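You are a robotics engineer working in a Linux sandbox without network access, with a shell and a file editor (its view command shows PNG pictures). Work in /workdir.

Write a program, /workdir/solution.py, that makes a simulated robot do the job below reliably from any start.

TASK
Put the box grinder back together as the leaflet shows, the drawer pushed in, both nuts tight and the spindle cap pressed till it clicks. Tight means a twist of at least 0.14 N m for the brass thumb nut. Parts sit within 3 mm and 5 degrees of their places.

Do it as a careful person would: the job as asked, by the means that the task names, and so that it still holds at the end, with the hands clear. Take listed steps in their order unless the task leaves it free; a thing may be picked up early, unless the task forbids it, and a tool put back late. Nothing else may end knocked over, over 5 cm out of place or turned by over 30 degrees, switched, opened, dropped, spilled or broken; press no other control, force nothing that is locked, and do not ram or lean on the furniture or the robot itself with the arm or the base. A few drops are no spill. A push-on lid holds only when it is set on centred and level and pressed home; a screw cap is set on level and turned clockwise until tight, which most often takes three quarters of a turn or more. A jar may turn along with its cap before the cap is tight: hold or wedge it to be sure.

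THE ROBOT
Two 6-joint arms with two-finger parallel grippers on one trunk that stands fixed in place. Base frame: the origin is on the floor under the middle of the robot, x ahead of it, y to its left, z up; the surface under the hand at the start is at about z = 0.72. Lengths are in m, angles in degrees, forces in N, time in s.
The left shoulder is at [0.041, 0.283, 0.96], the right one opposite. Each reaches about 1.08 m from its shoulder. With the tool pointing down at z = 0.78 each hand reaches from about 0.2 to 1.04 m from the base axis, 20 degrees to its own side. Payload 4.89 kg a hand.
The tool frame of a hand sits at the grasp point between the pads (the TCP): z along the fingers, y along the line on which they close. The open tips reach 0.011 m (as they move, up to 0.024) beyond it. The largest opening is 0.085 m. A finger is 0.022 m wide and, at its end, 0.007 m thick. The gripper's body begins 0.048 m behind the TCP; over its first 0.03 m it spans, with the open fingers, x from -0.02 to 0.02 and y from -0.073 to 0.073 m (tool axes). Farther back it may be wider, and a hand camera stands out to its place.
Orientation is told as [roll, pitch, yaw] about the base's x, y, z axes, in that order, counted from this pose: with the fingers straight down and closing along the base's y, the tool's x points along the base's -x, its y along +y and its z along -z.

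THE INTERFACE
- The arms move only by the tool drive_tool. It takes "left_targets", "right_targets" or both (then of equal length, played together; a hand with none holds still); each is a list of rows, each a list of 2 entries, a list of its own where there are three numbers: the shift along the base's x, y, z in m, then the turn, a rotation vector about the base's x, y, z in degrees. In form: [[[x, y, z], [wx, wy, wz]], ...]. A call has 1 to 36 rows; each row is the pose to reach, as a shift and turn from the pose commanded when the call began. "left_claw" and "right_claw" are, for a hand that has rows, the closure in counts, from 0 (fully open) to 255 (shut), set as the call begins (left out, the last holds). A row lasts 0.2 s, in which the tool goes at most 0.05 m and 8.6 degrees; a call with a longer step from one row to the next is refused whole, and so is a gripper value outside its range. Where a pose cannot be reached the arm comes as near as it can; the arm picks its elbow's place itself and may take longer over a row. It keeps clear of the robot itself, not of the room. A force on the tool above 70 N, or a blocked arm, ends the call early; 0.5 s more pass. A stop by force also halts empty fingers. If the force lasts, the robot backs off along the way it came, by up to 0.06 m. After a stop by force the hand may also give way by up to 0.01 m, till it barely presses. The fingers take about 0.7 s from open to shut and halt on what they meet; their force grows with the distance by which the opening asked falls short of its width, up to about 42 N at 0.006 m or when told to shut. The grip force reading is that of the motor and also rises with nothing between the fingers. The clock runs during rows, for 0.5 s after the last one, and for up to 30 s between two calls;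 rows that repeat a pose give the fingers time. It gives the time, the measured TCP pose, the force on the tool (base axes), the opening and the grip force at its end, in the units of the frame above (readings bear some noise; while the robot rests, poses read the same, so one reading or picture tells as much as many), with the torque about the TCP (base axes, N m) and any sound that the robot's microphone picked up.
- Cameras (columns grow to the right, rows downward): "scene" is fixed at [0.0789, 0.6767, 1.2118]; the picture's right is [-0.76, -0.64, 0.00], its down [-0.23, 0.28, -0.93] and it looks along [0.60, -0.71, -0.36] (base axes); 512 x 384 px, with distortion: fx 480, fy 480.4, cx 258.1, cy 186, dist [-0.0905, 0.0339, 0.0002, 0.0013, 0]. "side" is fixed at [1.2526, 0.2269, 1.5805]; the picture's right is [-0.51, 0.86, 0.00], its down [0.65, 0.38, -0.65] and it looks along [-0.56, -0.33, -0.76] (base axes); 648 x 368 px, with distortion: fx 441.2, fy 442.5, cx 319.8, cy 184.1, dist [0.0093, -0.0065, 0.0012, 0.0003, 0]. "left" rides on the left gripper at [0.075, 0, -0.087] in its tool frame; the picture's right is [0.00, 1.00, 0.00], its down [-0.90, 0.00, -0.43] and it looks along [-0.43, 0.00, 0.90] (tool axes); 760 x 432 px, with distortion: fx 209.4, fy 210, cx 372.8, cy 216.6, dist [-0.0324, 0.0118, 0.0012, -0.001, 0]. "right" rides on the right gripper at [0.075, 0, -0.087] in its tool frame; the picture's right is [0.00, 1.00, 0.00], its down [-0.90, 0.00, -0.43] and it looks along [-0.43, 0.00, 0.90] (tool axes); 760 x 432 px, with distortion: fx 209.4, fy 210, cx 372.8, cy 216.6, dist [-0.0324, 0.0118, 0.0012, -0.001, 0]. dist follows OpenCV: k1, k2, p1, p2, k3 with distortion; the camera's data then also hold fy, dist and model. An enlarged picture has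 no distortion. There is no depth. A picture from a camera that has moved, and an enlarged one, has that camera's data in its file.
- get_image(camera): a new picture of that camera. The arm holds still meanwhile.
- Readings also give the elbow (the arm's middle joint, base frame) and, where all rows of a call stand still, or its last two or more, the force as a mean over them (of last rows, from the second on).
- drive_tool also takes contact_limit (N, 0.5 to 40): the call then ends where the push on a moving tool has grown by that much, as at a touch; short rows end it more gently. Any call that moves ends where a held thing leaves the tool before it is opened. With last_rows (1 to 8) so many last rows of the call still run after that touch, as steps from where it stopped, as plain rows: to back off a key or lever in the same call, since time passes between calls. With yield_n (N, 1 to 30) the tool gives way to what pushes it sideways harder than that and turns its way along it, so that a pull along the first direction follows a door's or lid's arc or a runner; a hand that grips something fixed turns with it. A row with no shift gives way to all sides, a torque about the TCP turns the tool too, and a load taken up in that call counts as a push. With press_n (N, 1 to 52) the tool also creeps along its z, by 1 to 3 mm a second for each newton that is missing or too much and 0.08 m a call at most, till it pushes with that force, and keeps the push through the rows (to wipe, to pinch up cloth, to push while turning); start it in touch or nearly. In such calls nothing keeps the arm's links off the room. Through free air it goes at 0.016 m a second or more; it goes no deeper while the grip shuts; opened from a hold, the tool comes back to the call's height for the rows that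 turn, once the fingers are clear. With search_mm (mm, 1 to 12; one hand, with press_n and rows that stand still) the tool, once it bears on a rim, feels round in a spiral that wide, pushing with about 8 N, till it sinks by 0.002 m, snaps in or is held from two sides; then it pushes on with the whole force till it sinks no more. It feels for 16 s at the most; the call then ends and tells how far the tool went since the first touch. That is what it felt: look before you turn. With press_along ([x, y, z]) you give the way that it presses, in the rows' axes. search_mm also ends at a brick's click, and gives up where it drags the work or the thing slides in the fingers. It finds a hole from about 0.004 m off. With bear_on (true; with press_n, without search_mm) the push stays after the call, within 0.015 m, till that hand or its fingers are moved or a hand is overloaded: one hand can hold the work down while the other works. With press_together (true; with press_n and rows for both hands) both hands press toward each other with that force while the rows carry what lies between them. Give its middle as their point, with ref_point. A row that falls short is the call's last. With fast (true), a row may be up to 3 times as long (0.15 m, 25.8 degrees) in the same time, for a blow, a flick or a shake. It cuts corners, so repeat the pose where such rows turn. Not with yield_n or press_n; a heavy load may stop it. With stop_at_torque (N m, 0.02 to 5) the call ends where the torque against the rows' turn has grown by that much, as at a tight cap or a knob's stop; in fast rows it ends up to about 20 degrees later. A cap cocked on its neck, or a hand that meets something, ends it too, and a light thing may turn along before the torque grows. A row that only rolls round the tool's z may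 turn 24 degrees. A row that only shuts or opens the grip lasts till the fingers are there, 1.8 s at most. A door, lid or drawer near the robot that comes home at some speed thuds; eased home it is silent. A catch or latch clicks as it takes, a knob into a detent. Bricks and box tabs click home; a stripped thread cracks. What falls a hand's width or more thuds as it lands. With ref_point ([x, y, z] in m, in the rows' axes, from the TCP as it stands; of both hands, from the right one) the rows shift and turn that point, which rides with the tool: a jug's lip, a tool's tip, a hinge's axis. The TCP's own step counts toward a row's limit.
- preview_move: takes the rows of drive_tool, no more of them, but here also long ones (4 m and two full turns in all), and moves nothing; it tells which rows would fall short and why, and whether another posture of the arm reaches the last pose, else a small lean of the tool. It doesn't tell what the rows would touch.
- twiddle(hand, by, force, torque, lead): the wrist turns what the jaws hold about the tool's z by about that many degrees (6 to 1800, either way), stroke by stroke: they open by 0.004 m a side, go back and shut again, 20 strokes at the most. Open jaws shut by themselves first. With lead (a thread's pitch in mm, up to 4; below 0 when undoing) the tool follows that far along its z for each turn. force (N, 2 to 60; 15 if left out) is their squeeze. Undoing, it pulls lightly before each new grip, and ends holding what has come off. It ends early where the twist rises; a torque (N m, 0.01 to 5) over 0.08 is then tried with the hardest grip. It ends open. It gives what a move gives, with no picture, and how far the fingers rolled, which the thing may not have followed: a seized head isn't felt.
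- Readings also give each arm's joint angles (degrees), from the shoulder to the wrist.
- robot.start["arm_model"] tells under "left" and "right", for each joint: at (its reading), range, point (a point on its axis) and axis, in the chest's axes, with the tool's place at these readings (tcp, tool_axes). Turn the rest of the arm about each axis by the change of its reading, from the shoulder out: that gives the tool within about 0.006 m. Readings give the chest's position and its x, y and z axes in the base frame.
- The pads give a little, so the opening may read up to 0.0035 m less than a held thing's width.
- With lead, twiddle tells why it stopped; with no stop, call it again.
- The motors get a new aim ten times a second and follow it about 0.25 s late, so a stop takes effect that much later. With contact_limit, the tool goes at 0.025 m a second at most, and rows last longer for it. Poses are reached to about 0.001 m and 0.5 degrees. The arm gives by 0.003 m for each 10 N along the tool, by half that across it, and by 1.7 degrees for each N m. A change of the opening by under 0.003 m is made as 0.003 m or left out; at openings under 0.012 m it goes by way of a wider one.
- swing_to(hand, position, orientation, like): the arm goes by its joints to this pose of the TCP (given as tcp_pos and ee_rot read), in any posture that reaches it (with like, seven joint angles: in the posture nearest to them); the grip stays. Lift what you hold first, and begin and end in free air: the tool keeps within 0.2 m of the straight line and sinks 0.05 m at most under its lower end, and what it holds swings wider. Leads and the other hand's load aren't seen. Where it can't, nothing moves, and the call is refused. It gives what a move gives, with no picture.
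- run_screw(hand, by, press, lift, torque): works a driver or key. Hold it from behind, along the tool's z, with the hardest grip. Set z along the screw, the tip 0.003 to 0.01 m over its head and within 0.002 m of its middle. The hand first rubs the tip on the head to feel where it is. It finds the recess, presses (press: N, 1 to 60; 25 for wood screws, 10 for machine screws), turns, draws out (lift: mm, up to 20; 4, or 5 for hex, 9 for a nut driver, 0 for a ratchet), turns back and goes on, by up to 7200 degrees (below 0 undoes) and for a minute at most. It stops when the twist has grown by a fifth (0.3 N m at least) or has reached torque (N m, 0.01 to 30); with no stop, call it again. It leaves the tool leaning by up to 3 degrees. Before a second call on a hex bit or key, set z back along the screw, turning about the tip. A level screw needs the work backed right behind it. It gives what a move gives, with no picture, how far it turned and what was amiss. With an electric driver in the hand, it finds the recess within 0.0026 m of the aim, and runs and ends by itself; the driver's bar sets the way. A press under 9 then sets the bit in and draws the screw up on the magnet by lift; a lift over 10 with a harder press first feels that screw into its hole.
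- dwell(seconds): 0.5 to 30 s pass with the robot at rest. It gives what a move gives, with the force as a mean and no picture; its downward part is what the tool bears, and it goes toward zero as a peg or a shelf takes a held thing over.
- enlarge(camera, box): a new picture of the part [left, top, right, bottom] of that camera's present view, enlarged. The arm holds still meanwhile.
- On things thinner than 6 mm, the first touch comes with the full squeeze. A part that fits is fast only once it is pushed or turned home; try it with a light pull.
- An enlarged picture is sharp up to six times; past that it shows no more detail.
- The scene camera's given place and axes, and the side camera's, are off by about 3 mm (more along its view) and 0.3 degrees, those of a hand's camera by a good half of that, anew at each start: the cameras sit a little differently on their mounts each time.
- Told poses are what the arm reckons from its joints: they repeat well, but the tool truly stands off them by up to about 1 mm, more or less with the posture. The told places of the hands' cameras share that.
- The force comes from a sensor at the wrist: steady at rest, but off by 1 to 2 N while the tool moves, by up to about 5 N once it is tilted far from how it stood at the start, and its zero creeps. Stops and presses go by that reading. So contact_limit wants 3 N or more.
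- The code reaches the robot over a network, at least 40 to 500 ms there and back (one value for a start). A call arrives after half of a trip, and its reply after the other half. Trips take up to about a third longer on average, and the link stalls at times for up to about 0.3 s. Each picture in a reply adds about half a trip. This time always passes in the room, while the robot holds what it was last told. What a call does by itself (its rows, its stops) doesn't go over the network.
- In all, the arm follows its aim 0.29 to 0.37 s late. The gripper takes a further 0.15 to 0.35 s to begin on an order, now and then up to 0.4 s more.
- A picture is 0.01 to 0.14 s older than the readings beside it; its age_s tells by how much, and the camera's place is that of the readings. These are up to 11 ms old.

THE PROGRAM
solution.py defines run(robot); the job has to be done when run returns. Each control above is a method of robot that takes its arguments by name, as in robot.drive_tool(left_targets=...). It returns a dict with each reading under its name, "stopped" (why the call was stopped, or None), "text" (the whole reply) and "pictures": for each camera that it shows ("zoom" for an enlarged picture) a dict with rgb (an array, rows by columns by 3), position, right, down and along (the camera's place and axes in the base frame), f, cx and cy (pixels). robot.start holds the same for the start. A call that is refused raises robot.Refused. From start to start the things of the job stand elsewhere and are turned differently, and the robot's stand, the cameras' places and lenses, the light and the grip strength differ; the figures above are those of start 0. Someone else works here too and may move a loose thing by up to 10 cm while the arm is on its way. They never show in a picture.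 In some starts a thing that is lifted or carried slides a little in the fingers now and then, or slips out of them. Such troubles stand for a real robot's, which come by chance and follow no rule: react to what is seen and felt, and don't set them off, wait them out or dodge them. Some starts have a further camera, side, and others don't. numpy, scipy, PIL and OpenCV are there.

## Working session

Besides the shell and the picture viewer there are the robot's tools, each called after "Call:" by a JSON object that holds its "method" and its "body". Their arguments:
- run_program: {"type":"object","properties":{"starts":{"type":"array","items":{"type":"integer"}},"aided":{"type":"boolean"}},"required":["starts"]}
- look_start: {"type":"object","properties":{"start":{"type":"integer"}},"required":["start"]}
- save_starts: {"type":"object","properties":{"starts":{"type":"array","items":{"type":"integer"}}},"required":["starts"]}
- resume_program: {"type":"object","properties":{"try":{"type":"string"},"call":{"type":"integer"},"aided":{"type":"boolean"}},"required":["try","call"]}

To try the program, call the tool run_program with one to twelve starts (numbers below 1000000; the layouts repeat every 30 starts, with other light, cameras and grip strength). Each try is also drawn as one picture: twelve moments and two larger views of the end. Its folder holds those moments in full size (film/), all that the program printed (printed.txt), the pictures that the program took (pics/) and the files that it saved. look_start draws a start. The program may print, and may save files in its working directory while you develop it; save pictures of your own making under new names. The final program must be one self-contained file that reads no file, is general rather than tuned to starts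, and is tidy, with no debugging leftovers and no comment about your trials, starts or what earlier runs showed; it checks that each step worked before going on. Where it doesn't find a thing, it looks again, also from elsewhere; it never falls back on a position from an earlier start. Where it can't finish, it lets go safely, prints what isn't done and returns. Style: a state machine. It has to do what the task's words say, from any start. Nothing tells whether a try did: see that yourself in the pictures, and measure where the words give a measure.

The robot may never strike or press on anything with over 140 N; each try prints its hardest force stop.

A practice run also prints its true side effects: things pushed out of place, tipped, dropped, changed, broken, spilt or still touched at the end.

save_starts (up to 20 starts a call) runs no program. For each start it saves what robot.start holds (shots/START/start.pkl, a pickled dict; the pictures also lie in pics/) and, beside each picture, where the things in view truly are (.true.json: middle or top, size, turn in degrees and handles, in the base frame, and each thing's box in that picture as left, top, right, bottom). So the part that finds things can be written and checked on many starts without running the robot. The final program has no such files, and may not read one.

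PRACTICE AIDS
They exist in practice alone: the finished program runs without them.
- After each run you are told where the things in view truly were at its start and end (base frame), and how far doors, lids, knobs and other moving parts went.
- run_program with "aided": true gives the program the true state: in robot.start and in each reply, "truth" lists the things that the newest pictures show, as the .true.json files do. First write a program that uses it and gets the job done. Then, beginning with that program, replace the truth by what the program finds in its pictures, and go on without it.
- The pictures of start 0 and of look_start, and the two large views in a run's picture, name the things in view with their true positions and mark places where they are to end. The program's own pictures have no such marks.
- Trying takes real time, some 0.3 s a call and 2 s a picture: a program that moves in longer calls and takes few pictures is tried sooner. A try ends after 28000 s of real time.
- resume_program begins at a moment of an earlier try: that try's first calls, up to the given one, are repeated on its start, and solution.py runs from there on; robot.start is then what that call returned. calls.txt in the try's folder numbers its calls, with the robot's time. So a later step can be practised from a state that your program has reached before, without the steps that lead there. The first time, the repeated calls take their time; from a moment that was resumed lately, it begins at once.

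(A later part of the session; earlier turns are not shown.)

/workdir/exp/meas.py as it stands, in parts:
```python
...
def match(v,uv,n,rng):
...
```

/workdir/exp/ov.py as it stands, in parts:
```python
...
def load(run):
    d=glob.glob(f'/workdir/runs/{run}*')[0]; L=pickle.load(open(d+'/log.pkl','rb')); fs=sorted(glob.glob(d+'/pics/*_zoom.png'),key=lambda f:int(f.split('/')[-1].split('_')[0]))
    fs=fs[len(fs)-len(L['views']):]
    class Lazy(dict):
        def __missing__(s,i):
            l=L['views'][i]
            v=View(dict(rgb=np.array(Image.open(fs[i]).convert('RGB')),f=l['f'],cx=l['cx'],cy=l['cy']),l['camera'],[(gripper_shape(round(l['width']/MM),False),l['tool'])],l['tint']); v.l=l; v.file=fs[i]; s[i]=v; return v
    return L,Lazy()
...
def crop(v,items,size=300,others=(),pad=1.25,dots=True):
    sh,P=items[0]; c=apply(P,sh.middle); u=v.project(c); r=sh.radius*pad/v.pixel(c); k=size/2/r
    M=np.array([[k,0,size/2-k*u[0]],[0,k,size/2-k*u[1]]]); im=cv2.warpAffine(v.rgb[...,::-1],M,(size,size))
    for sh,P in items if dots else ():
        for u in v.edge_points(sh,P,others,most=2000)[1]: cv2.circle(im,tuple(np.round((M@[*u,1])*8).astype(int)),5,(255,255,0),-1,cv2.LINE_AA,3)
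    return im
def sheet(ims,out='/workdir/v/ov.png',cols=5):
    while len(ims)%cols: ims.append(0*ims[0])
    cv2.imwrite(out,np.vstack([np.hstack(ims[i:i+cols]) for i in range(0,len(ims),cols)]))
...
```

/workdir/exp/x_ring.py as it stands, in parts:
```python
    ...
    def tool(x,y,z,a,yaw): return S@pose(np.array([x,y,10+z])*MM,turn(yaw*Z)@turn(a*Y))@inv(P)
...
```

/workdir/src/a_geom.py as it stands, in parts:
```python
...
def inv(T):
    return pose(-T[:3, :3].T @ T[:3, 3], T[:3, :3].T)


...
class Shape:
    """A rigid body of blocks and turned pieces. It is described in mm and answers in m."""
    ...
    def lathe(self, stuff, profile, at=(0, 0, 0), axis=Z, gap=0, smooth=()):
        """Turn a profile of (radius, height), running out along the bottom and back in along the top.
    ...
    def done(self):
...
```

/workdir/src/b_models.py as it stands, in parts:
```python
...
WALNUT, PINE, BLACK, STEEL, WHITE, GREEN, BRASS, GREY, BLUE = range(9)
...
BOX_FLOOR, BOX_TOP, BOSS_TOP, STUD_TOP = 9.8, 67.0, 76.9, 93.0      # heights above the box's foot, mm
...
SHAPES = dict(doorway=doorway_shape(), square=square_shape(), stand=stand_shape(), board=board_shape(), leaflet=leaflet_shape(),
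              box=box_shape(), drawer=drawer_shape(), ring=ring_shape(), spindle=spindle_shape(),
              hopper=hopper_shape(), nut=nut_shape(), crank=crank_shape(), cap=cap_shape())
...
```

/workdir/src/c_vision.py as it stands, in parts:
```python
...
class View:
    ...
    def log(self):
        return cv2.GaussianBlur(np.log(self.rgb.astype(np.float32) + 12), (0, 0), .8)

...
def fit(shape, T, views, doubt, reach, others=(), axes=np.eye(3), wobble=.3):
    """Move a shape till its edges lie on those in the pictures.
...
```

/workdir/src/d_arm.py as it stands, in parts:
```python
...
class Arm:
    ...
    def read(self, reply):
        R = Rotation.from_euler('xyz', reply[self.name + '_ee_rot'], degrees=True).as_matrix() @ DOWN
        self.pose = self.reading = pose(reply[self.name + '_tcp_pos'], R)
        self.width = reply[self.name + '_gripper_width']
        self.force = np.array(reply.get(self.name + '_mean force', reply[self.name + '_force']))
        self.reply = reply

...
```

```bash
cd /workdir && for s in 30 38 49 53; do echo "== $s"; grep -E "XX|grip ring" runs/027_start$s/log.txt | sed -e 's/^\[[^]]*\]//' -e 's/  */ /g' | cut -c1-120; done
```

```text
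== 30
 grip ring [0.91, 0.91, 0.91] d[-0.32 0.06 0.25] r[-0.11 -0.04 -0. ] w38.2
 grip ring [0.88, 0.88, 0.88] d[ 0.02 -0.02 0.04] r[0.06 0.04 0.01] w38.2
 XX (0, 0, 0, 0) at [0.53 0.2 9.42] r [-0.1 0.2 -0.1] F [-0.2 0.2 -0. ] STOP 38.2
 XX (0.6, 0, 0, 0) at [0.78 0.49 1.72] r [ 0.4 -0.3 0.4] F [-1. 0.3 -0.2] ok 38.2
 XX (-0.6, 0, 0, 0) at [-0.5 0. 9.82] r [-0. 0.3 -0.1] F [-0.7 0.5 1.2] STOP 38.2
 XX (0, 0.6, 0, 0) at [-0.61 0.18 9.92] r [ 0.1 -0.1 -0.1] F [-0.2 0.5 1.3] STOP 38.2
 XX (0, -0.6, 0, 0) at [ 0.28 -0.75 9.92] r [-0. -0.2 -0.1] F [-0.5 0.8 1.5] STOP 38.2
 XX (0, 0, 0, 1) at [1.1 0.19 7.96] r [0.2 2. 0.3] F [ 0.2 -0.6 -0. ] STOP 38.2
 XX (0.7, 0, 0, 1) at [1.32 0.24 0.73] r [-0.1 -0.3 -0. ] F [-0. 0.5 0.4] ok 38.2
 XX (-0.7, 0, 0, 1) at [1.2 0.27 8.5 ] r [-0.3 3.2 -0. ] F [-1.8 1.1 -0.1] STOP 38.2
 XX (0, 0.7, 0, 1) at [0.52 0.48 1.12] r [ 0.4 -0.1 -0. ] F [-0.5 0.3 -0.6] ok 38.2
 XX (0, -0.7, 0, 1) at [ 0.85 -0.09 9.75] r [ 0.1 4.4 -0.2] F [-0.9 0.8 2. ] STOP 38.2
 XX (0, 0, 1, 1) at [0.75 0.26 0.72] r [-0. -0.1 1.2] F [ 0.3 0.4 -0.4] ok 38.2
 XX (0, 0, -1, 1) at [ 1.19 -0.15 8.5 ] r [-0.2 3.2 -0.7] F [-2.1 1. 0.1] STOP 38.2
 XX (0, 0, 0, -1) at [0.58 0.33 1.02] r [-0. -0.5 -0.1] F [-0.7 0.9 0.2] ok 38.2
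 XX (0.7, 0, 0, -1) at [ 1.11 -0.11 1.12] r [-0. -0.2 -0.1] F [-0.1 0.2 0.2] ok 38.2
 XX (-0.7, 0, 0, -1) at [ 0.17 -0.35 11.15] r [-0. -5.6 -0.3] F [ 3.9 -0.4 0.2] STOP 38.2
 XX (0, 0.7, 0, -1) at [-1.25 0.73 11.03] r [ 0.1 -5.2 0.2] F [0.2 1. 2.8] STOP 38.2
 XX (0, -0.7, 0, -1) at [ 0.06 -0.34 11.16] r [-0.2 -5.8 -0.1] F [-0.3 -0.6 1. ] STOP 38.2
 XX (0, 0, 1, -1) at [-0.02 -0.1 10.61] r [ 0.1 -4.7 0.8] F [ 2.6 -0. 1.6] STOP 38.2
 XX (0, 0, -1, -1) at [-0.65 -0.35 11.06] r [ 0. -5.9 -0.9] F [1.8 1.4 0.5] STOP 38.2
 grip ring [0.86, 0.85, 0.87] d[ 0.35 -0.03 -0.08] r[ 0.13 1.59 -0.06] w38.2
== 38
 grip ring [0.89, 0.89, 0.9] d[-0.06 0.02 0.4 ] r[ 0.08 -0.39 0.03] w38.4
 grip ring [0.92, 0.93, 0.93] d[ 0. -0.02 0.04] r[0.05 0.14 0.04] w38.4
 XX (0, 0, 0, 0) at [-0.21 -0.16 9.56] r [0. 0.2 0.2] F [1. 0.2 0.7] STOP 38.4
 XX (0.6, 0, 0, 0) at [0.61 0.51 1.46] r [-0.3 -0.2 -0.4] F [ 0.3 0.2 -0.6] ok 38.4
 XX (-0.6, 0, 0, 0) at [-0.16 0.02 9.76] r [0.2 0.1 0.1] F [0.7 0.4 0.9] STOP 38.4
 XX (0, 0.6, 0, 0) at [-0.14 0.23 9.56] r [-0.2 -0.2 -0.4] F [0.4 0.6 0.7] STOP 38.4
 XX (0, -0.6, 0, 0) at [ 0.06 -1. 10.36] r [0.2 0.1 0.1] F [0.4 0.4 0.7] STOP 38.4
 XX (0, 0, 0, 1) at [-0.06 0.47 8.59] r [0.1 2. 0.1] F [ 1. -0.8 0.5] STOP 38.4
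 XX (0.7, 0, 0, 1) at [0.7 0.29 1.06] r [0.2 0.2 0.1] F [ 0.1 0.3 -0.3] ok 38.4
 XX (-0.7, 0, 0, 1) at [1.21 0.5 8.2 ] r [-0. 2. 0.] F [-0.7 -0. -0.8] STOP 38.4
 XX (0, 0.7, 0, 1) at [0.57 0.53 1.06] r [-0.1 -0.5 -0.1] F [ 0.3 -0.1 -0.3] ok 38.4
 XX (0, -0.7, 0, 1) at [-0.27 0.08 9.74] r [0.2 3.2 0. ] F [ 0.1 -0. 0.3] STOP 38.4
 XX (0, 0, 1, 1) at [0.54 0.02 0.86] r [-0.1 0.2 1. ] F [ 0. 0.4 -0.3] ok 38.4
 XX (0, 0, -1, 1) at [0.79 0.19 1.06] r [-0.1 -0.1 -1.2] F [ 0.2 0.5 -0.6] ok 38.4
 XX (0, 0, 0, -1) at [0.54 0.38 1.46] r [ 0.2 0. -0.2] F [3.3 1.8 1.8] ok 38.4
 XX (0.7, 0, 0, -1) at [ 0.87 -0.01 0.76] r [-0.1 -0.4 -0.2] F [-0.3 0.8 -0.3] ok 38.4
 XX (-0.7, 0, 0, -1) at [-1.75 0.17 10.56] r [-0. -4.9 0.3] F [0.4 0.5 1.1] STOP 38.4
 XX (0, 0.7, 0, -1) at [0.13 0.48 1.16] r [ 0.1 0.2 -0.5] F [4.3 0.5 1.9] ok 38.4
 XX (0, -0.7, 0, -1) at [-0.15 -0.12 10.77] r [ 0. -5.1 0.1] F [3.1 0.4 1.5] STOP 38.4
 XX (0, 0, 1, -1) at [-2.28 -0.02 10.63] r [ 0.1 -4.3 0.8] F [1.6 0.4 2.4] STOP 38.4
 XX (0, 0, -1, -1) at [-0.2 0.27 0.86] r [ 0.2 0.2 -1. ] F [3. 2.2 1.6] ok 38.4
 grip ring [0.92, 0.92, 0.92] d[ 0.36 -0.02 -0.07] r[-0. 1.62 -0.03] w38.4
== 49
 grip ring [0.97, 0.97, 0.97] d[0.36 0.11 0.14] r[-0.05 0.02 -0.09] w38.5
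 grip ring [0.91, 0.9, 0.91] d[ 0.01 0.02 -0.02] r[-0.04 -0.03 0.03] w38.5
 XX (0, 0, 0, 0) at [0.18 0.2 1.32] r [ 0.1 -0.2 -0. ] F [ 0.9 -0.3 0.8] ok 38.5
 XX (0.6, 0, 0, 0) at [0.49 0.24 0.91] r [ 0.2 0.2 -0. ] F [ 0.5 -1. -0. ] ok 38.5
 XX (-0.6, 0, 0, 0) at [-0.68 0.07 10.73] r [ 0. 0.3 -0.1] F [0.6 0.1 1.8] STOP 38.5
 XX (0, 0.6, 0, 0) at [ 0.01 0.99 10.92] r [-0. -0.2 0.4] F [ 1.2 -0. 2.1] STOP 38.5
 XX (0, -0.6, 0, 0) at [ 0.27 -1.34 10.82] r [-0.2 -0.1 -0.1] F [1. 0.2 1.8] STOP 38.5
 XX (0, 0, 0, 1) at [-0.12 0.63 0.72] r [ 0.1 0.1 -0.1] F [ 1. -0.4 0.7] ok 38.5
 XX (0.7, 0, 0, 1) at [ 0.6 0.11 10.13] r [ 0. 5.8 -0.1] F [-1.8 1.1 0.5] STOP 38.5
 XX (-0.7, 0, 0, 1) at [-0.02 -0.41 10.57] r [-0.2 4.7 0.2] F [-2.4 0.8 4.4] STOP 38.5
 XX (0, 0.7, 0, 1) at [0.68 0.47 0.81] r [ 0. -0.3 0.2] F [-0.2 -0.4 1.2] ok 38.5
 XX (0, -0.7, 0, 1) at [0.82 0.21 8.86] r [ 0. 4.8 -0.1] F [-2.5 0.7 1.4] STOP 38.5
 XX (0, 0, 1, 1) at [ 0.95 -0.05 0.91] r [ 0. -0.3 1. ] F [ 0.5 -0.4 1. ] ok 38.5
 XX (0, 0, -1, 1) at [-1.3 -0.26 12.26] r [ 0.1 5.8 -1. ] F [ 0.7 -0.2 0.9] STOP 38.5
 XX (0, 0, 0, -1) at [-0.19 0.19 1.02] r [ 0.1 -0.2 0.1] F [ 1. -0.3 0.8] ok 38.5
 XX (0.7, 0, 0, -1) at [ 1.17 -0.34 10.46] r [-0.1 -5.9 0.1] F [ 0.5 -0.6 1.7] STOP 38.5
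 XX (-0.7, 0, 0, -1) at [-1.62 0.04 12.37] r [ 0.4 -5.5 0. ] F [ 1. -1.1 0.9] STOP 38.5
 XX (0, 0.7, 0, -1) at [ 0.03 0.77 12.36] r [-0.2 -5.8 0.1] F [ 0.5 -0.9 1.8] STOP 38.5
 XX (0, -0.7, 0, -1) at [ 2.25 -1.01 12.76] r [ 0.2 -6.3 -0.4] F [-0.4 0.3 1.9] STOP 38.5
 XX (0, 0, 1, -1) at [0.02 0.37 1.12] r [0. 0.1 1.2] F [-0. -0.6 0.6] ok 38.5
 XX (0, 0, -1, -1) at [ 0.41 0.29 11.14] r [-0.2 -5.5 -0.8] F [2.9 0.4 0.4] STOP 38.5
 grip ring [0.9, 0.9, 0.9] d[ 0.26 -0.05 -0.06] r[ 0.13 1.19 -0.01] w38.5
== 53
 grip ring [0.82, 0.82, 0.82] d[-0.25 -0.05 0.19] r[-0.06 -0.52 -0.34] w38.4
 grip ring [0.85, 0.85, 0.85] d[ 0.15 0.05 -0.09] r[0.09 0.33 0.15] w38.4
 XX (0, 0, 0, 0) at [-0.25 0. 0.83] r [-0.1 0.2 0. ] F [ 0.4 0.2 -0.3] ok 38.4
 XX (0.6, 0, 0, 0) at [ 0.71 -0.1 1.04] r [ 0.1 -0.5 0. ] F [ 0.4 -0. -0.4] ok 38.4
 XX (-0.6, 0, 0, 0) at [0.03 0.07 9.83] r [-0.1 0.2 0. ] F [ 0.2 -0.1 0.9] STOP 38.4
 XX (0, 0.6, 0, 0) at [-0.11 0.61 9.73] r [0.4 0. 0. ] F [ 0.6 -0.9 0.7] STOP 38.4
 XX (0, -0.6, 0, 0) at [ 0.1 -0.9 10.33] r [-0.3 -0.2 0. ] F [ 0.1 -0.3 0.7] STOP 38.4
 XX (0, 0, 0, 1) at [-0.28 0.12 1.93] r [0.1 0.2 0.1] F [0.2 0.1 2.9] ok 38.4
 XX (0.7, 0, 0, 1) at [ 0.73 -0.02 1.83] r [-0.1 0.1 0. ] F [-0.1 0.3 2.2] ok 38.4
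 XX (-0.7, 0, 0, 1) at [0.4 0.15 9.23] r [-0.1 4.7 0. ] F [ 0.2 -0.7 0.2] STOP 38.4
 XX (0, 0.7, 0, 1) at [0.82 0.59 2.83] r [ 0.2 -0.4 0. ] F [-0.2 -0.1 2.5] ok 38.4
 XX (0, -0.7, 0, 1) at [ 0.62 -0.2 11.57] r [ 0.2 5.5 -0.1] F [-0.8 1.6 3.1] STOP 38.4
 XX (0, 0, 1, 1) at [ 0.47 -0.23 3.13] r [ 0.2 -0. 1.2] F [-0.7 0.2 3.3] ok 38.4
 XX (0, 0, -1, 1) at [ 0.4 -0.23 2.83] r [ 0. 0.2 -1.3] F [-0.7 0.5 3.5] ok 38.4
 XX (0, 0, 0, -1) at [-0.04 -0.15 1.93] r [-0. -0.1 -0.1] F [-0.7 0.6 4.1] ok 38.4
 XX (0.7, 0, 0, -1) at [ 1.17 -0.02 10.45] r [-0.1 -6. -0.2] F [0.7 0.1 1. ] STOP 38.4
 XX (-0.7, 0, 0, -1) at [-0. -0.15 1.83] r [-0.2 -0.3 0.3] F [-0.6 0.2 2.2] ok 38.4
 XX (0, 0.7, 0, -1) at [ 0.09 0.4 11.36] r [-0.1 -6.2 -0.2] F [ 2.5 -2. 0.7] STOP 38.4
 XX (0, -0.7, 0, -1) at [-0.98 -0.87 12.04] r [ 0.1 -5.9 0.4] F [ 0.2 -0.1 0.6] STOP 38.4
 XX (0, 0, 1, -1) at [ 0.47 -0.07 2.63] r [-0.2 -0.2 0.8] F [ 3.2 -1.6 3.6] ok 38.4
 XX (0, 0, -1, -1) at [ 0.14 -0.22 1.93] r [ 0. -0.2 -1.1] F [-0.5 0.4 4.3] ok 38.4
 grip ring [0.84, 0.85, 0.84] d[0.25 0.11 0.75] r[-0.31 1.68 -0.04] w38.4
```

```bash
cd /workdir && cat > v/t3.py <<'E'
import re,pickle,numpy as np,glob,sys,collections
R=collections.defaultdict(list)
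for d in sorted(glob.glob(f'runs/{sys.argv[1]}_*')):
    L=pickle.load(open(d+'/log.pkl','rb')); cur=None
    for l in open(d+'/log.txt'):
        if '## ' in l: cur=None
        if '## insert' in l: cur=[]; R[l.split()[-1]].append((d[-2:],cur))
        m=re.match(r'\[\d+s c\d+ v(\d+)\] short .* d\[([^]]*)\]',l)
        if m and cur is not None:
            v=np.array(m[2].split(),float); T=L['views'][int(m[1])-1]['tool']; x=T[:2,0]/np.linalg.norm(T[:2,0]); y=T[:2,1]/np.linalg.norm(T[:2,1])
            e=(round(v[:2]@x,1),round(v[:2]@y,1),round(v[2],1))
            if not cur or cur[-1]!=e: cur.append(e)
for k,v in R.items():
    if k in('drawer',): continue
    print(k,' '.join(s+':'+'>'.join('%.1f,%.1f,%.0f'%e for e in (c if len(c)<3 else [c[0],c[-1]])) for s,c in v if c))
E
python3 v/t3.py 021
```

```text
ring 30:-0.4,-0.2,10>1.1,0.1,0 32:-0.3,0.4,0 34:-0.2,-0.4,10>-1.2,0.3,-1 35:-0.3,0.3,10>-0.5,-2.8,-1 37:-0.4,-0.1,0 38:-0.2,-0.0,10>-3.3,6.4,9 38:-0.0,0.1,10>-7.2,8.8,9 38:0.6,0.1,10>1.7,1.1,-2 39:0.1,-0.1,10>-1.0,0.2,-0 49:-0.0,-0.5,10>-0.7,-6.9,9 49:-0.0,-0.5,10>2.3,-1.5,9 49:-0.4,0.2,10>-1.0,-0.5,1 53:-0.1,-0.3,10>3.6,-2.1,-2
spindle 30:-0.5,0.3,0 32:-0.3,-0.1,0 34:-0.3,0.1,-0 35:0.4,-0.0,0 37:0.1,-0.2,1 38:-0.8,-0.2,1 39:-0.6,-0.2,-0 49:-0.1,0.4,0 53:-0.4,0.2,0
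hopper 30:-0.4,-0.4,-0 32:0.0,0.1,10>0.5,-0.4,-0 34:-0.3,-0.5,10>-0.1,-0.2,-0 35:-0.4,0.0,0 37:0.0,0.6,0 38:-0.3,-0.1,0 39:-0.3,0.9,10>-0.1,-0.5,0 49:0.1,-0.4,1 53:-0.0,-0.2,0
nut 30:-0.2,-0.2,7 30:-0.2,0.3,7 32:0.3,0.3,7 32:-0.1,-0.3,6 34:-0.2,0.2,7 34:-0.0,0.0,6 35:0.1,-0.0,6 35:-0.0,0.1,7 37:-0.2,0.2,7 37:-0.0,0.1,7 38:0.4,-0.0,7 38:0.4,0.2,6 39:0.3,0.3,7 39:-0.3,0.2,7 49:-0.0,-0.2,7 49:-0.3,0.3,8>-0.6,0.4,7 53:-0.3,-0.4,10>-1.5,-0.6,5 53:0.0,-0.1,7
crank 30:-0.7,-0.0,-0 32:-0.4,-0.3,14>-0.3,-0.1,-0 34:0.4,0.1,8>0.1,0.3,0 35:0.4,-0.6,24>0.1,1.6,-0 37:-0.1,-0.2,-0 38:-0.1,0.2,-0 39:0.1,0.2,-0 49:0.3,-0.1,15>0.1,-0.6,14 49:0.1,0.5,23>-0.2,-0.3,14 49:0.3,0.3,23>-0.6,-1.3,14 49:0.3,0.2,-0 49:0.5,-0.1,-1 49:0.8,-0.1,14>0.6,0.2,-1 49:0.2,0.1,-0 49:0.7,0.3,-0 49:0.7,0.2,-1 49:-0.1,0.4,-1 49:0.3,0.5,-1 53:0.3,0.2,14>1.5,-0.4,0
cap 30:-0.1,0.1,3 32:-0.3,-0.1,3 34:-0.2,0.5,11>1.0,-0.3,3 35:0.2,0.3,9>1.9,-1.4,4 37:-0.2,0.5,10>-0.6,-1.5,2 38:-0.2,-0.1,10>-1.2,-0.3,3 39:0.2,0.4,2 53:0.2,-0.2,3
```

```bash
cd /workdir && cat > v/t2.py <<'E'
exec(open('/workdir/exp/ov.py').read().split("if __name__")[0])
collar=Shape(1).lathe(BLACK, [(20.55, BOX_TOP), (27.85, BOX_TOP), (27.85, BOSS_TOP), (20.55, BOSS_TOP)], gap=15.3).done()
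ims=[]
for r in ['027_start'+s for s in '30 38 49 53'.split()]+['021_start'+s for s in '32 34 35 37 39'.split()]:
    L,V=load(r); F=L['fits']
    for k,f in enumerate(F):
        if f[1]=='ring' and f[0].startswith('grip') and F[k-1][1]=='box':
            v=V[f[3][0]]; tool=v.l['tool']; B=F[k-1][2]; ring=f[2]
            out=[]
            for doubt in ((1,1,.05,.05,.05,.1),(1,1,2,.05,.05,.1)):
                C=fit(collar,B,[v],doubt,1,[(SHAPES['ring'],ring)],wobble=.01); out.append(tool[:3,:3].T@(C-B)[:3,3]*1e3)
            for doubt in ((1,1,.05,.05,.05,1),(1,1,2,.05,.05,1),(1,1,2,2,2,1)):
                C=fit(SHAPES['ring'],ring,[v],doubt,1,wobble=.01); out.append(tool[:3,:3].T@(C-ring)[:3,3]*1e3)
            print(r[-2:],*out,(inv(tool)@ring)[:3,3]*1e3)
            if len(ims)<2: ims.append(crop(v,[(SHAPES['ring'],ring),(collar,B)],750,pad=1.2))
            break
sheet(ims,cols=2)
E
python3 v/t2.py
```

```text
30 [-0.36  0.1  -0.01] [-0.22  0.09 -0.45] [0. 0. 0.] [-0.  0.  0.] [-0.  0.  0.] [ 0.17  0.04 34.83]
38 [-0.14  0.08 -0.01] [-0.1   0.07 -0.15] [ 0. -0.  0.] [-0.    0.    0.01] [-0.01 -0.    0.02] [ 0.13  0.01 35.49]
49 [-0.11  0.33  0.  ] [ 0.16  0.22 -0.72] [ 0. -0. -0.] [ 0.   -0.   -0.01] [ 0.    0.   -0.01] [ 0.9   0.13 35.01]
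53 [-0.36  0.02 -0.01] [-0.34  0.03 -0.08] [ 0.  0. -0.] [ 0.02  0.   -0.03] [ 0.04 -0.   -0.04] [-0.45  0.   34.86]
32 [-0.05  0.04  0.  ] [-0.05  0.04  0.02] [ 0.  0. -0.] [ 0.02  0.   -0.04] [ 0.04  0.01 -0.05] [-0.26 -0.02 34.78]
34 [-0.35  0.14 -0.01] [-0.26  0.14 -0.28] [ 0.  0. -0.] [ 0.01 -0.   -0.01] [ 0.01 -0.   -0.01] [-0.13  0.05 34.93]
35 [-0.23  0.09 -0.01] [-0.1   0.09 -0.35] [-0. -0.  0.] [-0. -0.  0.] [-0.   -0.01  0.  ] [-0.34  0.01 35.01]
37 [-0.3   0.2  -0.01] [-0.19  0.19 -0.32] [ 0.    0.01 -0.  ] [ 0.04  0.   -0.07] [ 0.07 -0.   -0.08] [ 0.68 -0.01 35.01]
39 [-0.26  0.02 -0.02] [-0.07  0.02 -0.49] [ 0. -0. -0.] [ 0.03 -0.   -0.05] [ 0.04  0.01 -0.05] [ 0.12  0.04 34.64]
```

View /workdir/v/ov.png

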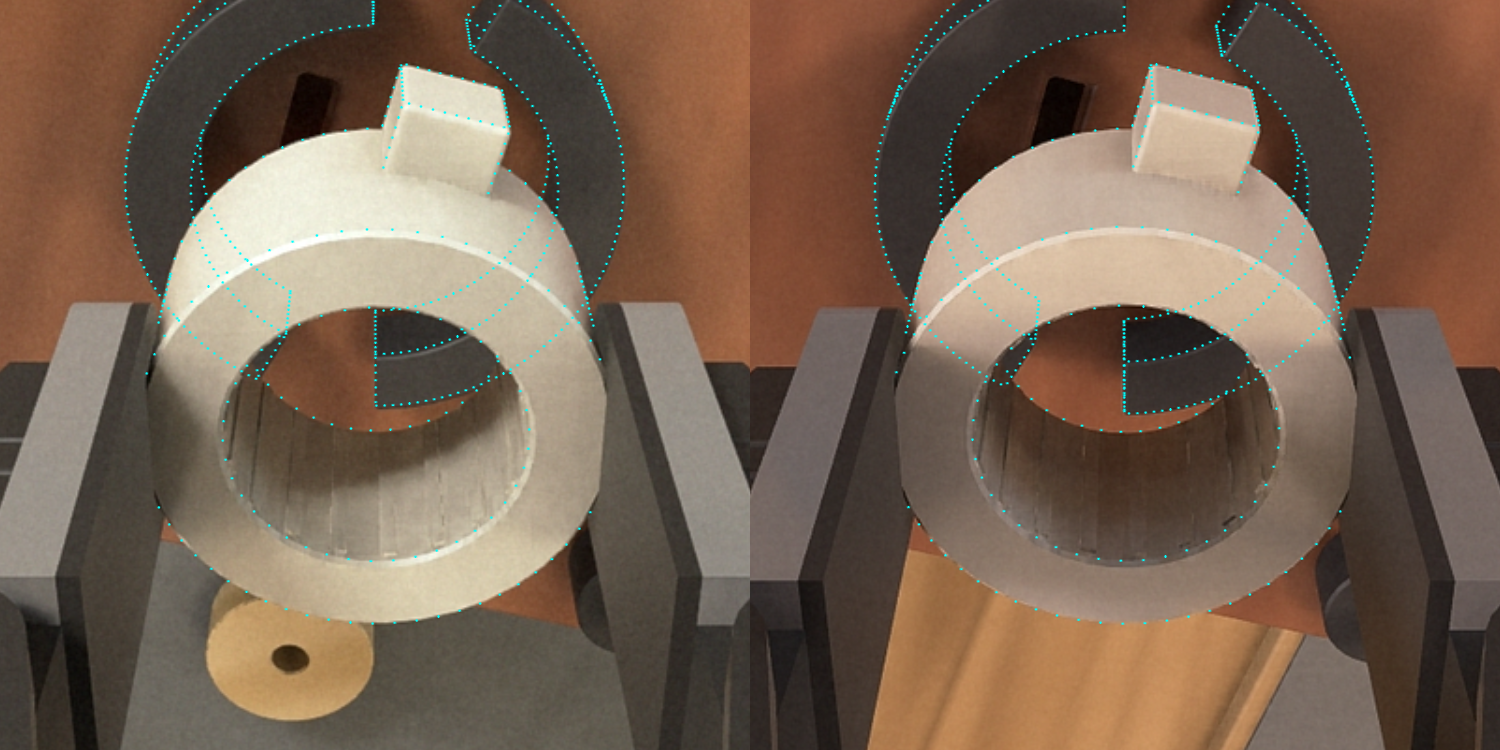

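```bash
cd /workdir && wc -l src/*.py && cat src/i_job.py
```

```text
   310 src/a_geom.py
   164 src/b_models.py
   175 src/c_vision.py
   185 src/d_arm.py
   158 src/e_world.py
   186 src/f_find.py
   246 src/g_look.py
   307 src/h_plan.py
   372 src/i_job.py
  2103 total


# ---------------------------------------------------------------- the job

ORDER = ('drawer', 'ring', 'spindle', 'hopper', 'first nut', 'second nut', 'crank', 'cap')
FASTENED = ('drawer', 'nut', 'cap')     # parts that need more than being set in their places
MOST_EFFORTS = 14       # picks and troubles with any one part
PITCH = 1.0             # of the studs' thread, mm
NUT_TORQUE = .2
NUT_LOOSE = .026        # the opening at which the fingers go round a nut, clear of the hopper
State = enum.Enum('State', 'SURVEY CHOOSE PICK CARRY SET_DOWN INSERT FASTEN VERIFY ALIGN INSPECT RECOVER GIVE_UP FINISH END')


class Job:
    """A state machine: each state is a method that returns the next state, or raises Trouble."""

    def __init__(self, robot):
        self.robot, self.world = robot, World()
        self.arms = [Arm(robot, 'left'), Arm(robot, 'right')]
        self.lookout = Lookout(robot, self.world, self.arms)
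        self.planner = Planner(self.world, self.arms)
        self.box = self.world['box']
        self.arm, self.thing, self.goal = self.arms[0], None, None
        self.clear = None       # while the hand is among things, the free pose that it came from
        self.failed = None      # the state in which the last trouble came up
        self.efforts = collections.Counter()
        self.shunned = []       # holds that did not work with the present part
        self.mishaps = 0        # with the present grip
        self.aligned = False    # the crank has been seen to point the way that the leaflet shows

    def run(self):
        state = State.SURVEY
        while state is not State.END:
            try:
                state = getattr(self, state.name.lower())()
            except (Trouble, self.robot.Refused) as trouble:
                print(f'{state.name.lower()}: {trouble}')
                self.efforts[self.thing] += 1
                hopeless = isinstance(trouble, Lost) or self.efforts[self.thing] > MOST_EFFORTS
                last_steps = {State.GIVE_UP: State.FINISH, State.FINISH: State.END}
                self.failed, state = state, last_steps.get(state, State.GIVE_UP if hopeless else State.RECOVER)

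    # ------------------------------------------------------------ states

    def survey(self):
        """Find the work board and all the parts."""
        for _ in range(3):
            missing = self.lookout.survey()
            if not missing:
                self.lookout.locate(self.box)
                self.world.level_by(self.box.pose[:3, 3])
                return State.CHOOSE
        raise Lost('not found: ' + ', '.join(missing))

    def choose(self):
        """Settle on the next part, or on the box if that stands badly, and measure where it is."""
        thing = next((self.world[name] for name in ORDER if not self.world[name].done), None)
        if thing is None:
            return State.INSPECT if self.aligned else State.ALIGN
        if self.efforts[self.box] < 5 and self.planner.box_should_move():
            thing = self.box
        if thing is not self.thing:
            self.thing, self.shunned = thing, []
        if self.efforts[thing] > MOST_EFFORTS:
            return State.GIVE_UP
        if thing.host is self.box and thing.kind in FASTENED:
            return State.FASTEN
        if thing.kind == 'crank' and thing.host is None:
            self.lookout.find_square()
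        if thing.host is None and (thing is not self.box or self.efforts[thing]):
            self.lookout.locate(thing)
        return State.PICK

    def pick(self):
        thing = self.thing
        self.efforts[thing] += 1
        arm, i, thing.pose = self.planner.plan_pick(thing, self.shunned)
        self.arm, hold = self.lookout.use(arm), holds_of(thing.kind)[i]
        self.approach(thing.pose @ hold.tool @ pose(-APPROACH * Z), opening_for(hold.width))
        if not self.lookout.recheck(arm, thing):
            raise Trouble(f'the {thing.name} is no longer where it was')
        self.shunned.append((arm, i))
        grasp = thing.pose @ hold.tool
        self.go(grasp @ pose(-.025 * Z))
        self.go(grasp, contact_limit=6)
        miss = apply(inv(grasp), arm.pose[:3, 3]) * [1, 0, 1]
        arm.set_opening(0)
        if abs(arm.width - hold.width + .0015) > .003:
            raise Trouble(f'the fingers did not close on the {thing.name}')
        self.shunned.pop()
        lift = .01 if thing is self.box else SEATS[thing.kind].lead * MM if thing.host else LIFT
        arm.held, thing.host, thing.placing = thing, arm, shifted(inv(hold.tool), -miss)
        self.clear, self.mishaps = shifted(arm.aim, lift * Z), 0
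        self.go(self.clear, contact_limit=25 if thing is self.box else 8)
        self.clear = None
        return State.CARRY

    def carry(self):
        """Bring the held part to its place on the box if the grip allows that, else to where it can be gripped anew."""
        arm = self.arm
        self.goal = self.planner.plan_place(arm, self.lookout.check_grip(arm) and self.mishaps < 3)
        if self.goal.host and not self.lookout.sight_box(arm, self.tool_for(self.goal.pose())[:3, :3]):
            self.lookout.locate(self.box)
            raise Trouble('the box was no longer where it had been')
        self.approach(self.tool_for(self.goal.pose(1)))
        return State.INSERT if self.goal.host else State.SET_DOWN

    def set_down(self):
        arm, thing = self.arm, self.thing
        self.lookout.check_grip(arm)
        self.lower(self.world.headroom(thing.shape, thing.pose))
        if thing is self.box and not self.lookout.recheck(arm, thing):
            self.lookout.locate(thing)
        return State.CHOOSE

    def insert(self):
        arm, thing = self.arm, self.thing
        planned = apply(thing.placing, thing.shape.hull)
        self.lookout.recheck(arm, self.box, (.4, .4, .3, .15, .15, .3))
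        if not self.lookout.check_grip(arm) or np.abs(apply(thing.placing, thing.shape.hull) - planned).max() > .002:
            raise Trouble(f'the {thing.name} has slid in the fingers')
        self.clear, arm.heard_click = self.tool_for(self.goal.pose(1)), False
        if not (self.slide_in() if thing.kind == 'drawer' else self.sink_in()):
            raise Trouble(f'the {thing.name} does not go in')
        if thing.kind != 'nut':
            self.let_go(self.box)
        return State.FASTEN if thing.kind in FASTENED else State.VERIFY

    def fasten(self):
        dict(drawer=self.push_drawer, nut=self.tighten_nut, cap=self.press_cap)[self.thing.kind]()
        return State.VERIFY

    def verify(self):
        """See that the part sits in its place."""
        arm, thing, lookout = self.arm, self.thing, self.lookout
        plain = thing.kind not in FASTENED and lookout.recheck(arm, self.box) and lookout.recheck(arm, thing) and sits(thing)
        if not plain and not lookout.inspect(thing):
            thing.attach(None)
            raise Trouble(f'the {thing.name} does not show on the box')
        LOG('placed', thing.name, PS(thing.placing))
        if not sits(thing) or thing.kind in FASTENED and not thing.fast:
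            raise Trouble(f'the {thing.name} is not yet home')
        thing.done = True
        return State.CHOOSE

    def align(self):
        """Turn the crank till it points the way that the leaflet shows."""
        self.thing = crank = self.world['crank']
        self.lookout.find_crank()
        off = heading(crank.placing[:3, 0])
        self.aligned = abs(off) < 2.5
        if not self.aligned:
            self.efforts[crank] += 1
            self.lead_crank(np.clip(-off, -70, 70))
        return State.CHOOSE if self.efforts[crank] <= MOST_EFFORTS else State.GIVE_UP

    def inspect(self):
        """The drawer is the only part that nothing holds: see that it has stayed in."""
        self.thing = drawer = self.world['drawer']
        drawer.done = not self.lookout.inspect(drawer) or sits(drawer)
        return State.FINISH if drawer.done else State.CHOOSE

    def recover(self):
        """Get the hand free, and go on from how things now stand."""
        thing = self.thing
        self.withdraw()
        if thing is None:
            return State.SURVEY
        if self.arm.held:
            self.mishaps += 1
            return State.CARRY
        if thing.host is None and self.failed is State.INSERT:
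            thing.attach(self.box)
        if thing.host is self.box and self.failed in (State.PICK, State.INSERT, State.FASTEN):
            return State.VERIFY
        if thing.host is None and thing.pose is not None:
            thing.pose = self.world.resting(thing.shape, thing.pose)
        return State.CHOOSE

    def give_up(self):
        """Put down whatever is held."""
        arm = self.arm
        self.withdraw()
        if arm.held:
            with contextlib.suppress(Trouble):
                self.approach(self.tool_for(self.planner.plan_place(arm, False).pose(1)))
        if arm.held:
            self.lower(self.world.headroom(arm.held.shape, arm.held.pose))
        return State.FINISH

    def finish(self):
        undone = [name for name in ORDER if not self.world[name].done] + ['the turn of the crank'] * (not self.aligned)
        print('not done: ' + ', '.join(undone) if undone else 'the grinder is together')
        for arm in self.arms:
            self.lookout.park(arm)
        return State.END

    # ------------------------------------------------------------ putting in

    def shortfall(self):
        """How far the held part still has to go into its seat, in mm."""
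        LOG('short', self.thing.name, DS(self.goal.pose(), self.thing.pose), self.arm.force)
        return (self.goal.placing - inv(self.box.pose) @ self.thing.pose)[:3, 3] @ SEATS[self.thing.kind].way / MM

    def slide_in(self):
        """Bring the drawer up to the opening, try it a little to all sides if it butts, and let the walls guide it."""
        arm, seat, axes = self.arm, SEATS['drawer'], self.box.pose[:3, :3] * MM
        before = self.tool_for(self.box.pose @ pose(MM * (seat.places[0] - (seat.entry + 4) * Y)))
        self.go(shifted(before, axes @ (1.5 * Z)), speed=.05)
        for side, up in ((0, 0), (.8, 0), (-.8, 0), (0, -.9), (0, .9), (1.4, -.6), (-1.4, -.6)):
            self.go(shifted(before, axes @ [side, 0, up]), speed=.02)
            if not arm.move(shifted(arm.aim, axes @ (14 * Y)), speed=.005, contact_limit=4.5, yield_n=2):
                arm.move(shifted(arm.aim, axes @ (self.shortfall() * Y)), speed=.015, contact_limit=7, yield_n=2)
                return self.shortfall() < seat.short
            self.shortfall()
        return False

    def sink_in(self):
        """Lower the held part into its seat; where it bears on a rim, feel round for the way in."""
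        arm, seat, down = self.arm, SEATS[self.thing.kind], -self.box.pose[:3, 2]
        self.go(self.tool_for(shifted(self.goal.pose(), -(seat.entry + 4) * MM * down)), speed=.05)
        end = self.tool_for(shifted(self.goal.pose(), MM * down))
        for force in (8, 12, 18):
            arm.move(end, speed=.007, contact_limit=4)
            if self.shortfall() > seat.short:
                self.hold_still(press_n=force, search_mm=3, press_along=down.tolist())
            left = self.shortfall()
            if left <= seat.short:
                return True
            end = shifted(arm.aim, (left + 1) * MM * down)
        return False

    # ------------------------------------------------------------ fastening

    def push_drawer(self):
        """Push on the knob with the shut fingers."""
        drawer = self.thing
        out = max(0, SEATS['drawer'].places[0][1] - drawer.placing[1, 3] / MM)
        touch = pose(MM * (SEATS['drawer'].places[0] + np.array([0, -KNOB_END - 11, 16])) + tip_reach(0) * Z)
        tool, = self.take_up([[touch @ pose(R=turn(yaw * Z) @ DOWN)] for yaw in (90, 270)], 0, MM * np.array([0, -out - 12, 50]))
        way = self.box.pose[:3, 1] * MM
        self.go(shifted(tool, -(out + 12) * way), contact_limit=5)
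        self.go(shifted(tool, -4 * way), contact_limit=5)
        self.arm.move(shifted(tool, 2.5 * way), speed=.005, contact_limit=3)
        LOG('pushed', DS(tool, self.arm.pose), self.arm.force)
        drawer.placing, drawer.fast = pose(np.array(SEATS['drawer'].places[0]) * MM), True
        self.go(shifted(tool, -10 * way))
        self.leave(shifted(tool, .07 * Z - 10 * way))
        self.arm.set_opening(OPEN)

    def tighten_nut(self):
        """Turn it down stroke by stroke, till two fresh grips in a row meet the torque."""
        nut, hold, seat = self.thing, holds_of('nut')[0], SEATS['nut']
        if not self.arm.held:
            tools = [[pose(nut.placing[:3, 3], turn(yaw * Z)) @ hold.tool] for yaw in seat.yaws]
            self.go(*self.take_up(tools, opening_for(hold.width), APPROACH * Z), contact_limit=5)
        arm = self.arm
        nut.attach(self.box)
        arm.held = None
        yaw = heading((inv(self.box.pose) @ arm.aim @ inv(hold.tool))[:3, 0])
        nut.placing = pose(nut.placing[:3, 3], turn(yaw * Z))
        home, met = seat.places[0][2] * MM, 0
        start, end = self.planner.plan_sweep(arm, nut, shifted(nut.pose, (home - nut.placing[2, 3]) * Z) @ hold.tool, NUT_LOOSE)
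        for _ in range(int(8 * 360 / (end - start))):
            arm.roll(nut.pose @ hold.tool, start, NUT_LOOSE)
            stopped = arm.roll(nut.pose @ hold.tool, end, 0, stop_at_torque=NUT_TORQUE)
            if abs(arm.width - hold.width) > .003:
                raise Trouble(f'the fingers did not close on the {nut.name}')
            met = met + 1 if 'torque' in (stopped or '') else 0
            LOG('stroke', start, end, met, arm.force, arm.width)
            nut.fast = met == 2
            if nut.fast:
                break
            nut.placing[2, 3] = max(home, nut.placing[2, 3] - PITCH * MM * (end - start) / 360)
        arm.set_opening(NUT_LOOSE)
        self.leave(arm.aim @ pose(-APPROACH * Z))

    def press_cap(self):
        """Press on its top with the shut fingers."""
        cap = self.thing
        top = cap.placing[:3, 3] + CAP_HEIGHT * MM * Z + tip_reach(0) * Z
        tool, = self.take_up([[pose(top, turn(yaw * Z) @ DOWN)] for yaw in range(0, 360, 15)], 0, .03 * Z)
        arm = self.arm
        arm.move(tool, contact_limit=4)
        for rows, force in ((15, 40), (30, 52)):
            self.hold_still(rows, press_n=force)
            LOG('pressed', DS(tool, self.arm.pose), self.arm.force)
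            cap.fast = any(arm.heard_click for arm in self.arms)
            if cap.fast:
                break
        cap.placing[2, 3] = SEATS['cap'].places[0][2] * MM
        self.leave(shifted(arm.aim, APPROACH * Z))
        arm.set_opening(OPEN)

    def lead_crank(self, swing):
        """Lead the knob round between loose fingers. Shutting them at the end sets it exactly."""
        crank = self.thing
        hub, width = crank.placing[:3, 3], GRIPS['crank'][1].width * MM
        level = pose(hub, turn(heading(crank.placing[:3, 0]) * Z))
        tools = [level @ hold.tool for hold in holds_of('crank') if hold.width == width and hold.cost < 3 and abs(hold.tool[1, 1]) > .99]
        arcs = [[turned(tool, turn(a * Z), hub) for a in np.linspace(0, swing, int(abs(swing) / 5) + 2)] for tool in tools]
        arc = self.take_up(arcs, opening_for(width), APPROACH * Z)
        self.go(arc[0], contact_limit=5)
        self.clear = shifted(arc[-1], APPROACH * Z)
        if self.arm.follow(arc + arc[-1:], contact_limit=6):
            raise Trouble('the crank does not turn')
        self.arm.set_opening(width - .002)
        self.arm.set_opening(opening_for(width))
        crank.placing = turned(crank.placing, turn(swing * Z), hub)
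        self.leave(self.clear)

    # ------------------------------------------------------------ small moves

    def tool_for(self, T):
        """The tool pose that has the held thing at T."""
        return T @ inv(self.arm.held.placing)

    def go(self, T, **options):
        stopped = self.arm.move(T, **options)
        if stopped:
            raise Trouble(f'the {self.arm.name} arm was stopped: {stopped}')

    def hold_still(self, rows=2, **options):
        return self.arm.follow([self.arm.aim] * rows, **options)

    def approach(self, T, opening=None):
        travel(self.world, self.arm, T, opening)
        self.clear = T

    def leave(self, T):
        self.go(T, speed=.08)
        self.clear = None

    def take_up(self, paths, opening, away):
        """Bring a hand near the start of the handiest of some tool paths, given in the box's frame, and return that path."""
        arm, path = self.planner.plan_reach(self.arm, self.thing, paths, opening, away)
        self.arm = self.lookout.use(arm)
        self.approach(self.box.pose @ shifted(path[0], away), opening)
        return [self.box.pose @ T for T in path]

    def let_go(self, host):
        arm = self.arm
        arm.held.attach(host)
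        arm.held = None
        arm.set_opening(opening_for(arm.width))
        self.leave(arm.aim @ pose(-APPROACH * Z))

    def lower(self, height):
        """Set the held thing down on what lies about this far below it."""
        arm, thing, start = self.arm, self.arm.held, self.arm.aim
        height = min(height, self.world.headroom(gripper_shape(round(arm.width / MM)), start) - .002)
        if height < .005 or not arm.move(shifted(start, (.004 - height) * Z), contact_limit=4):
            arm.move(shifted(start, -(height + .002) * Z), speed=.005, contact_limit=3)
        self.let_go(None)
        thing.pose = self.world.resting(thing.shape, thing.pose)

    def withdraw(self):
        """Take the hand straight back to where it was last free. A part that sticks is left where it is."""
        arm, clear = self.arm, self.clear
        self.clear = None
        if arm.held and clear is not None and arm.move(clear, contact_limit=25 if arm.held is self.box else 8):
            near_box = np.linalg.norm((arm.held.middle - self.box.middle)[:2]) < .1 and arm.held is not self.box
            self.let_go(self.box if near_box else None)
        elif not arm.held and clear is not None:
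            arm.set_opening(opening_for(arm.width))
            arm.move(clear, contact_limit=8)
        if not arm.held:
            arm.set_opening(OPEN)


def run(robot):
    Job(robot).run()
```

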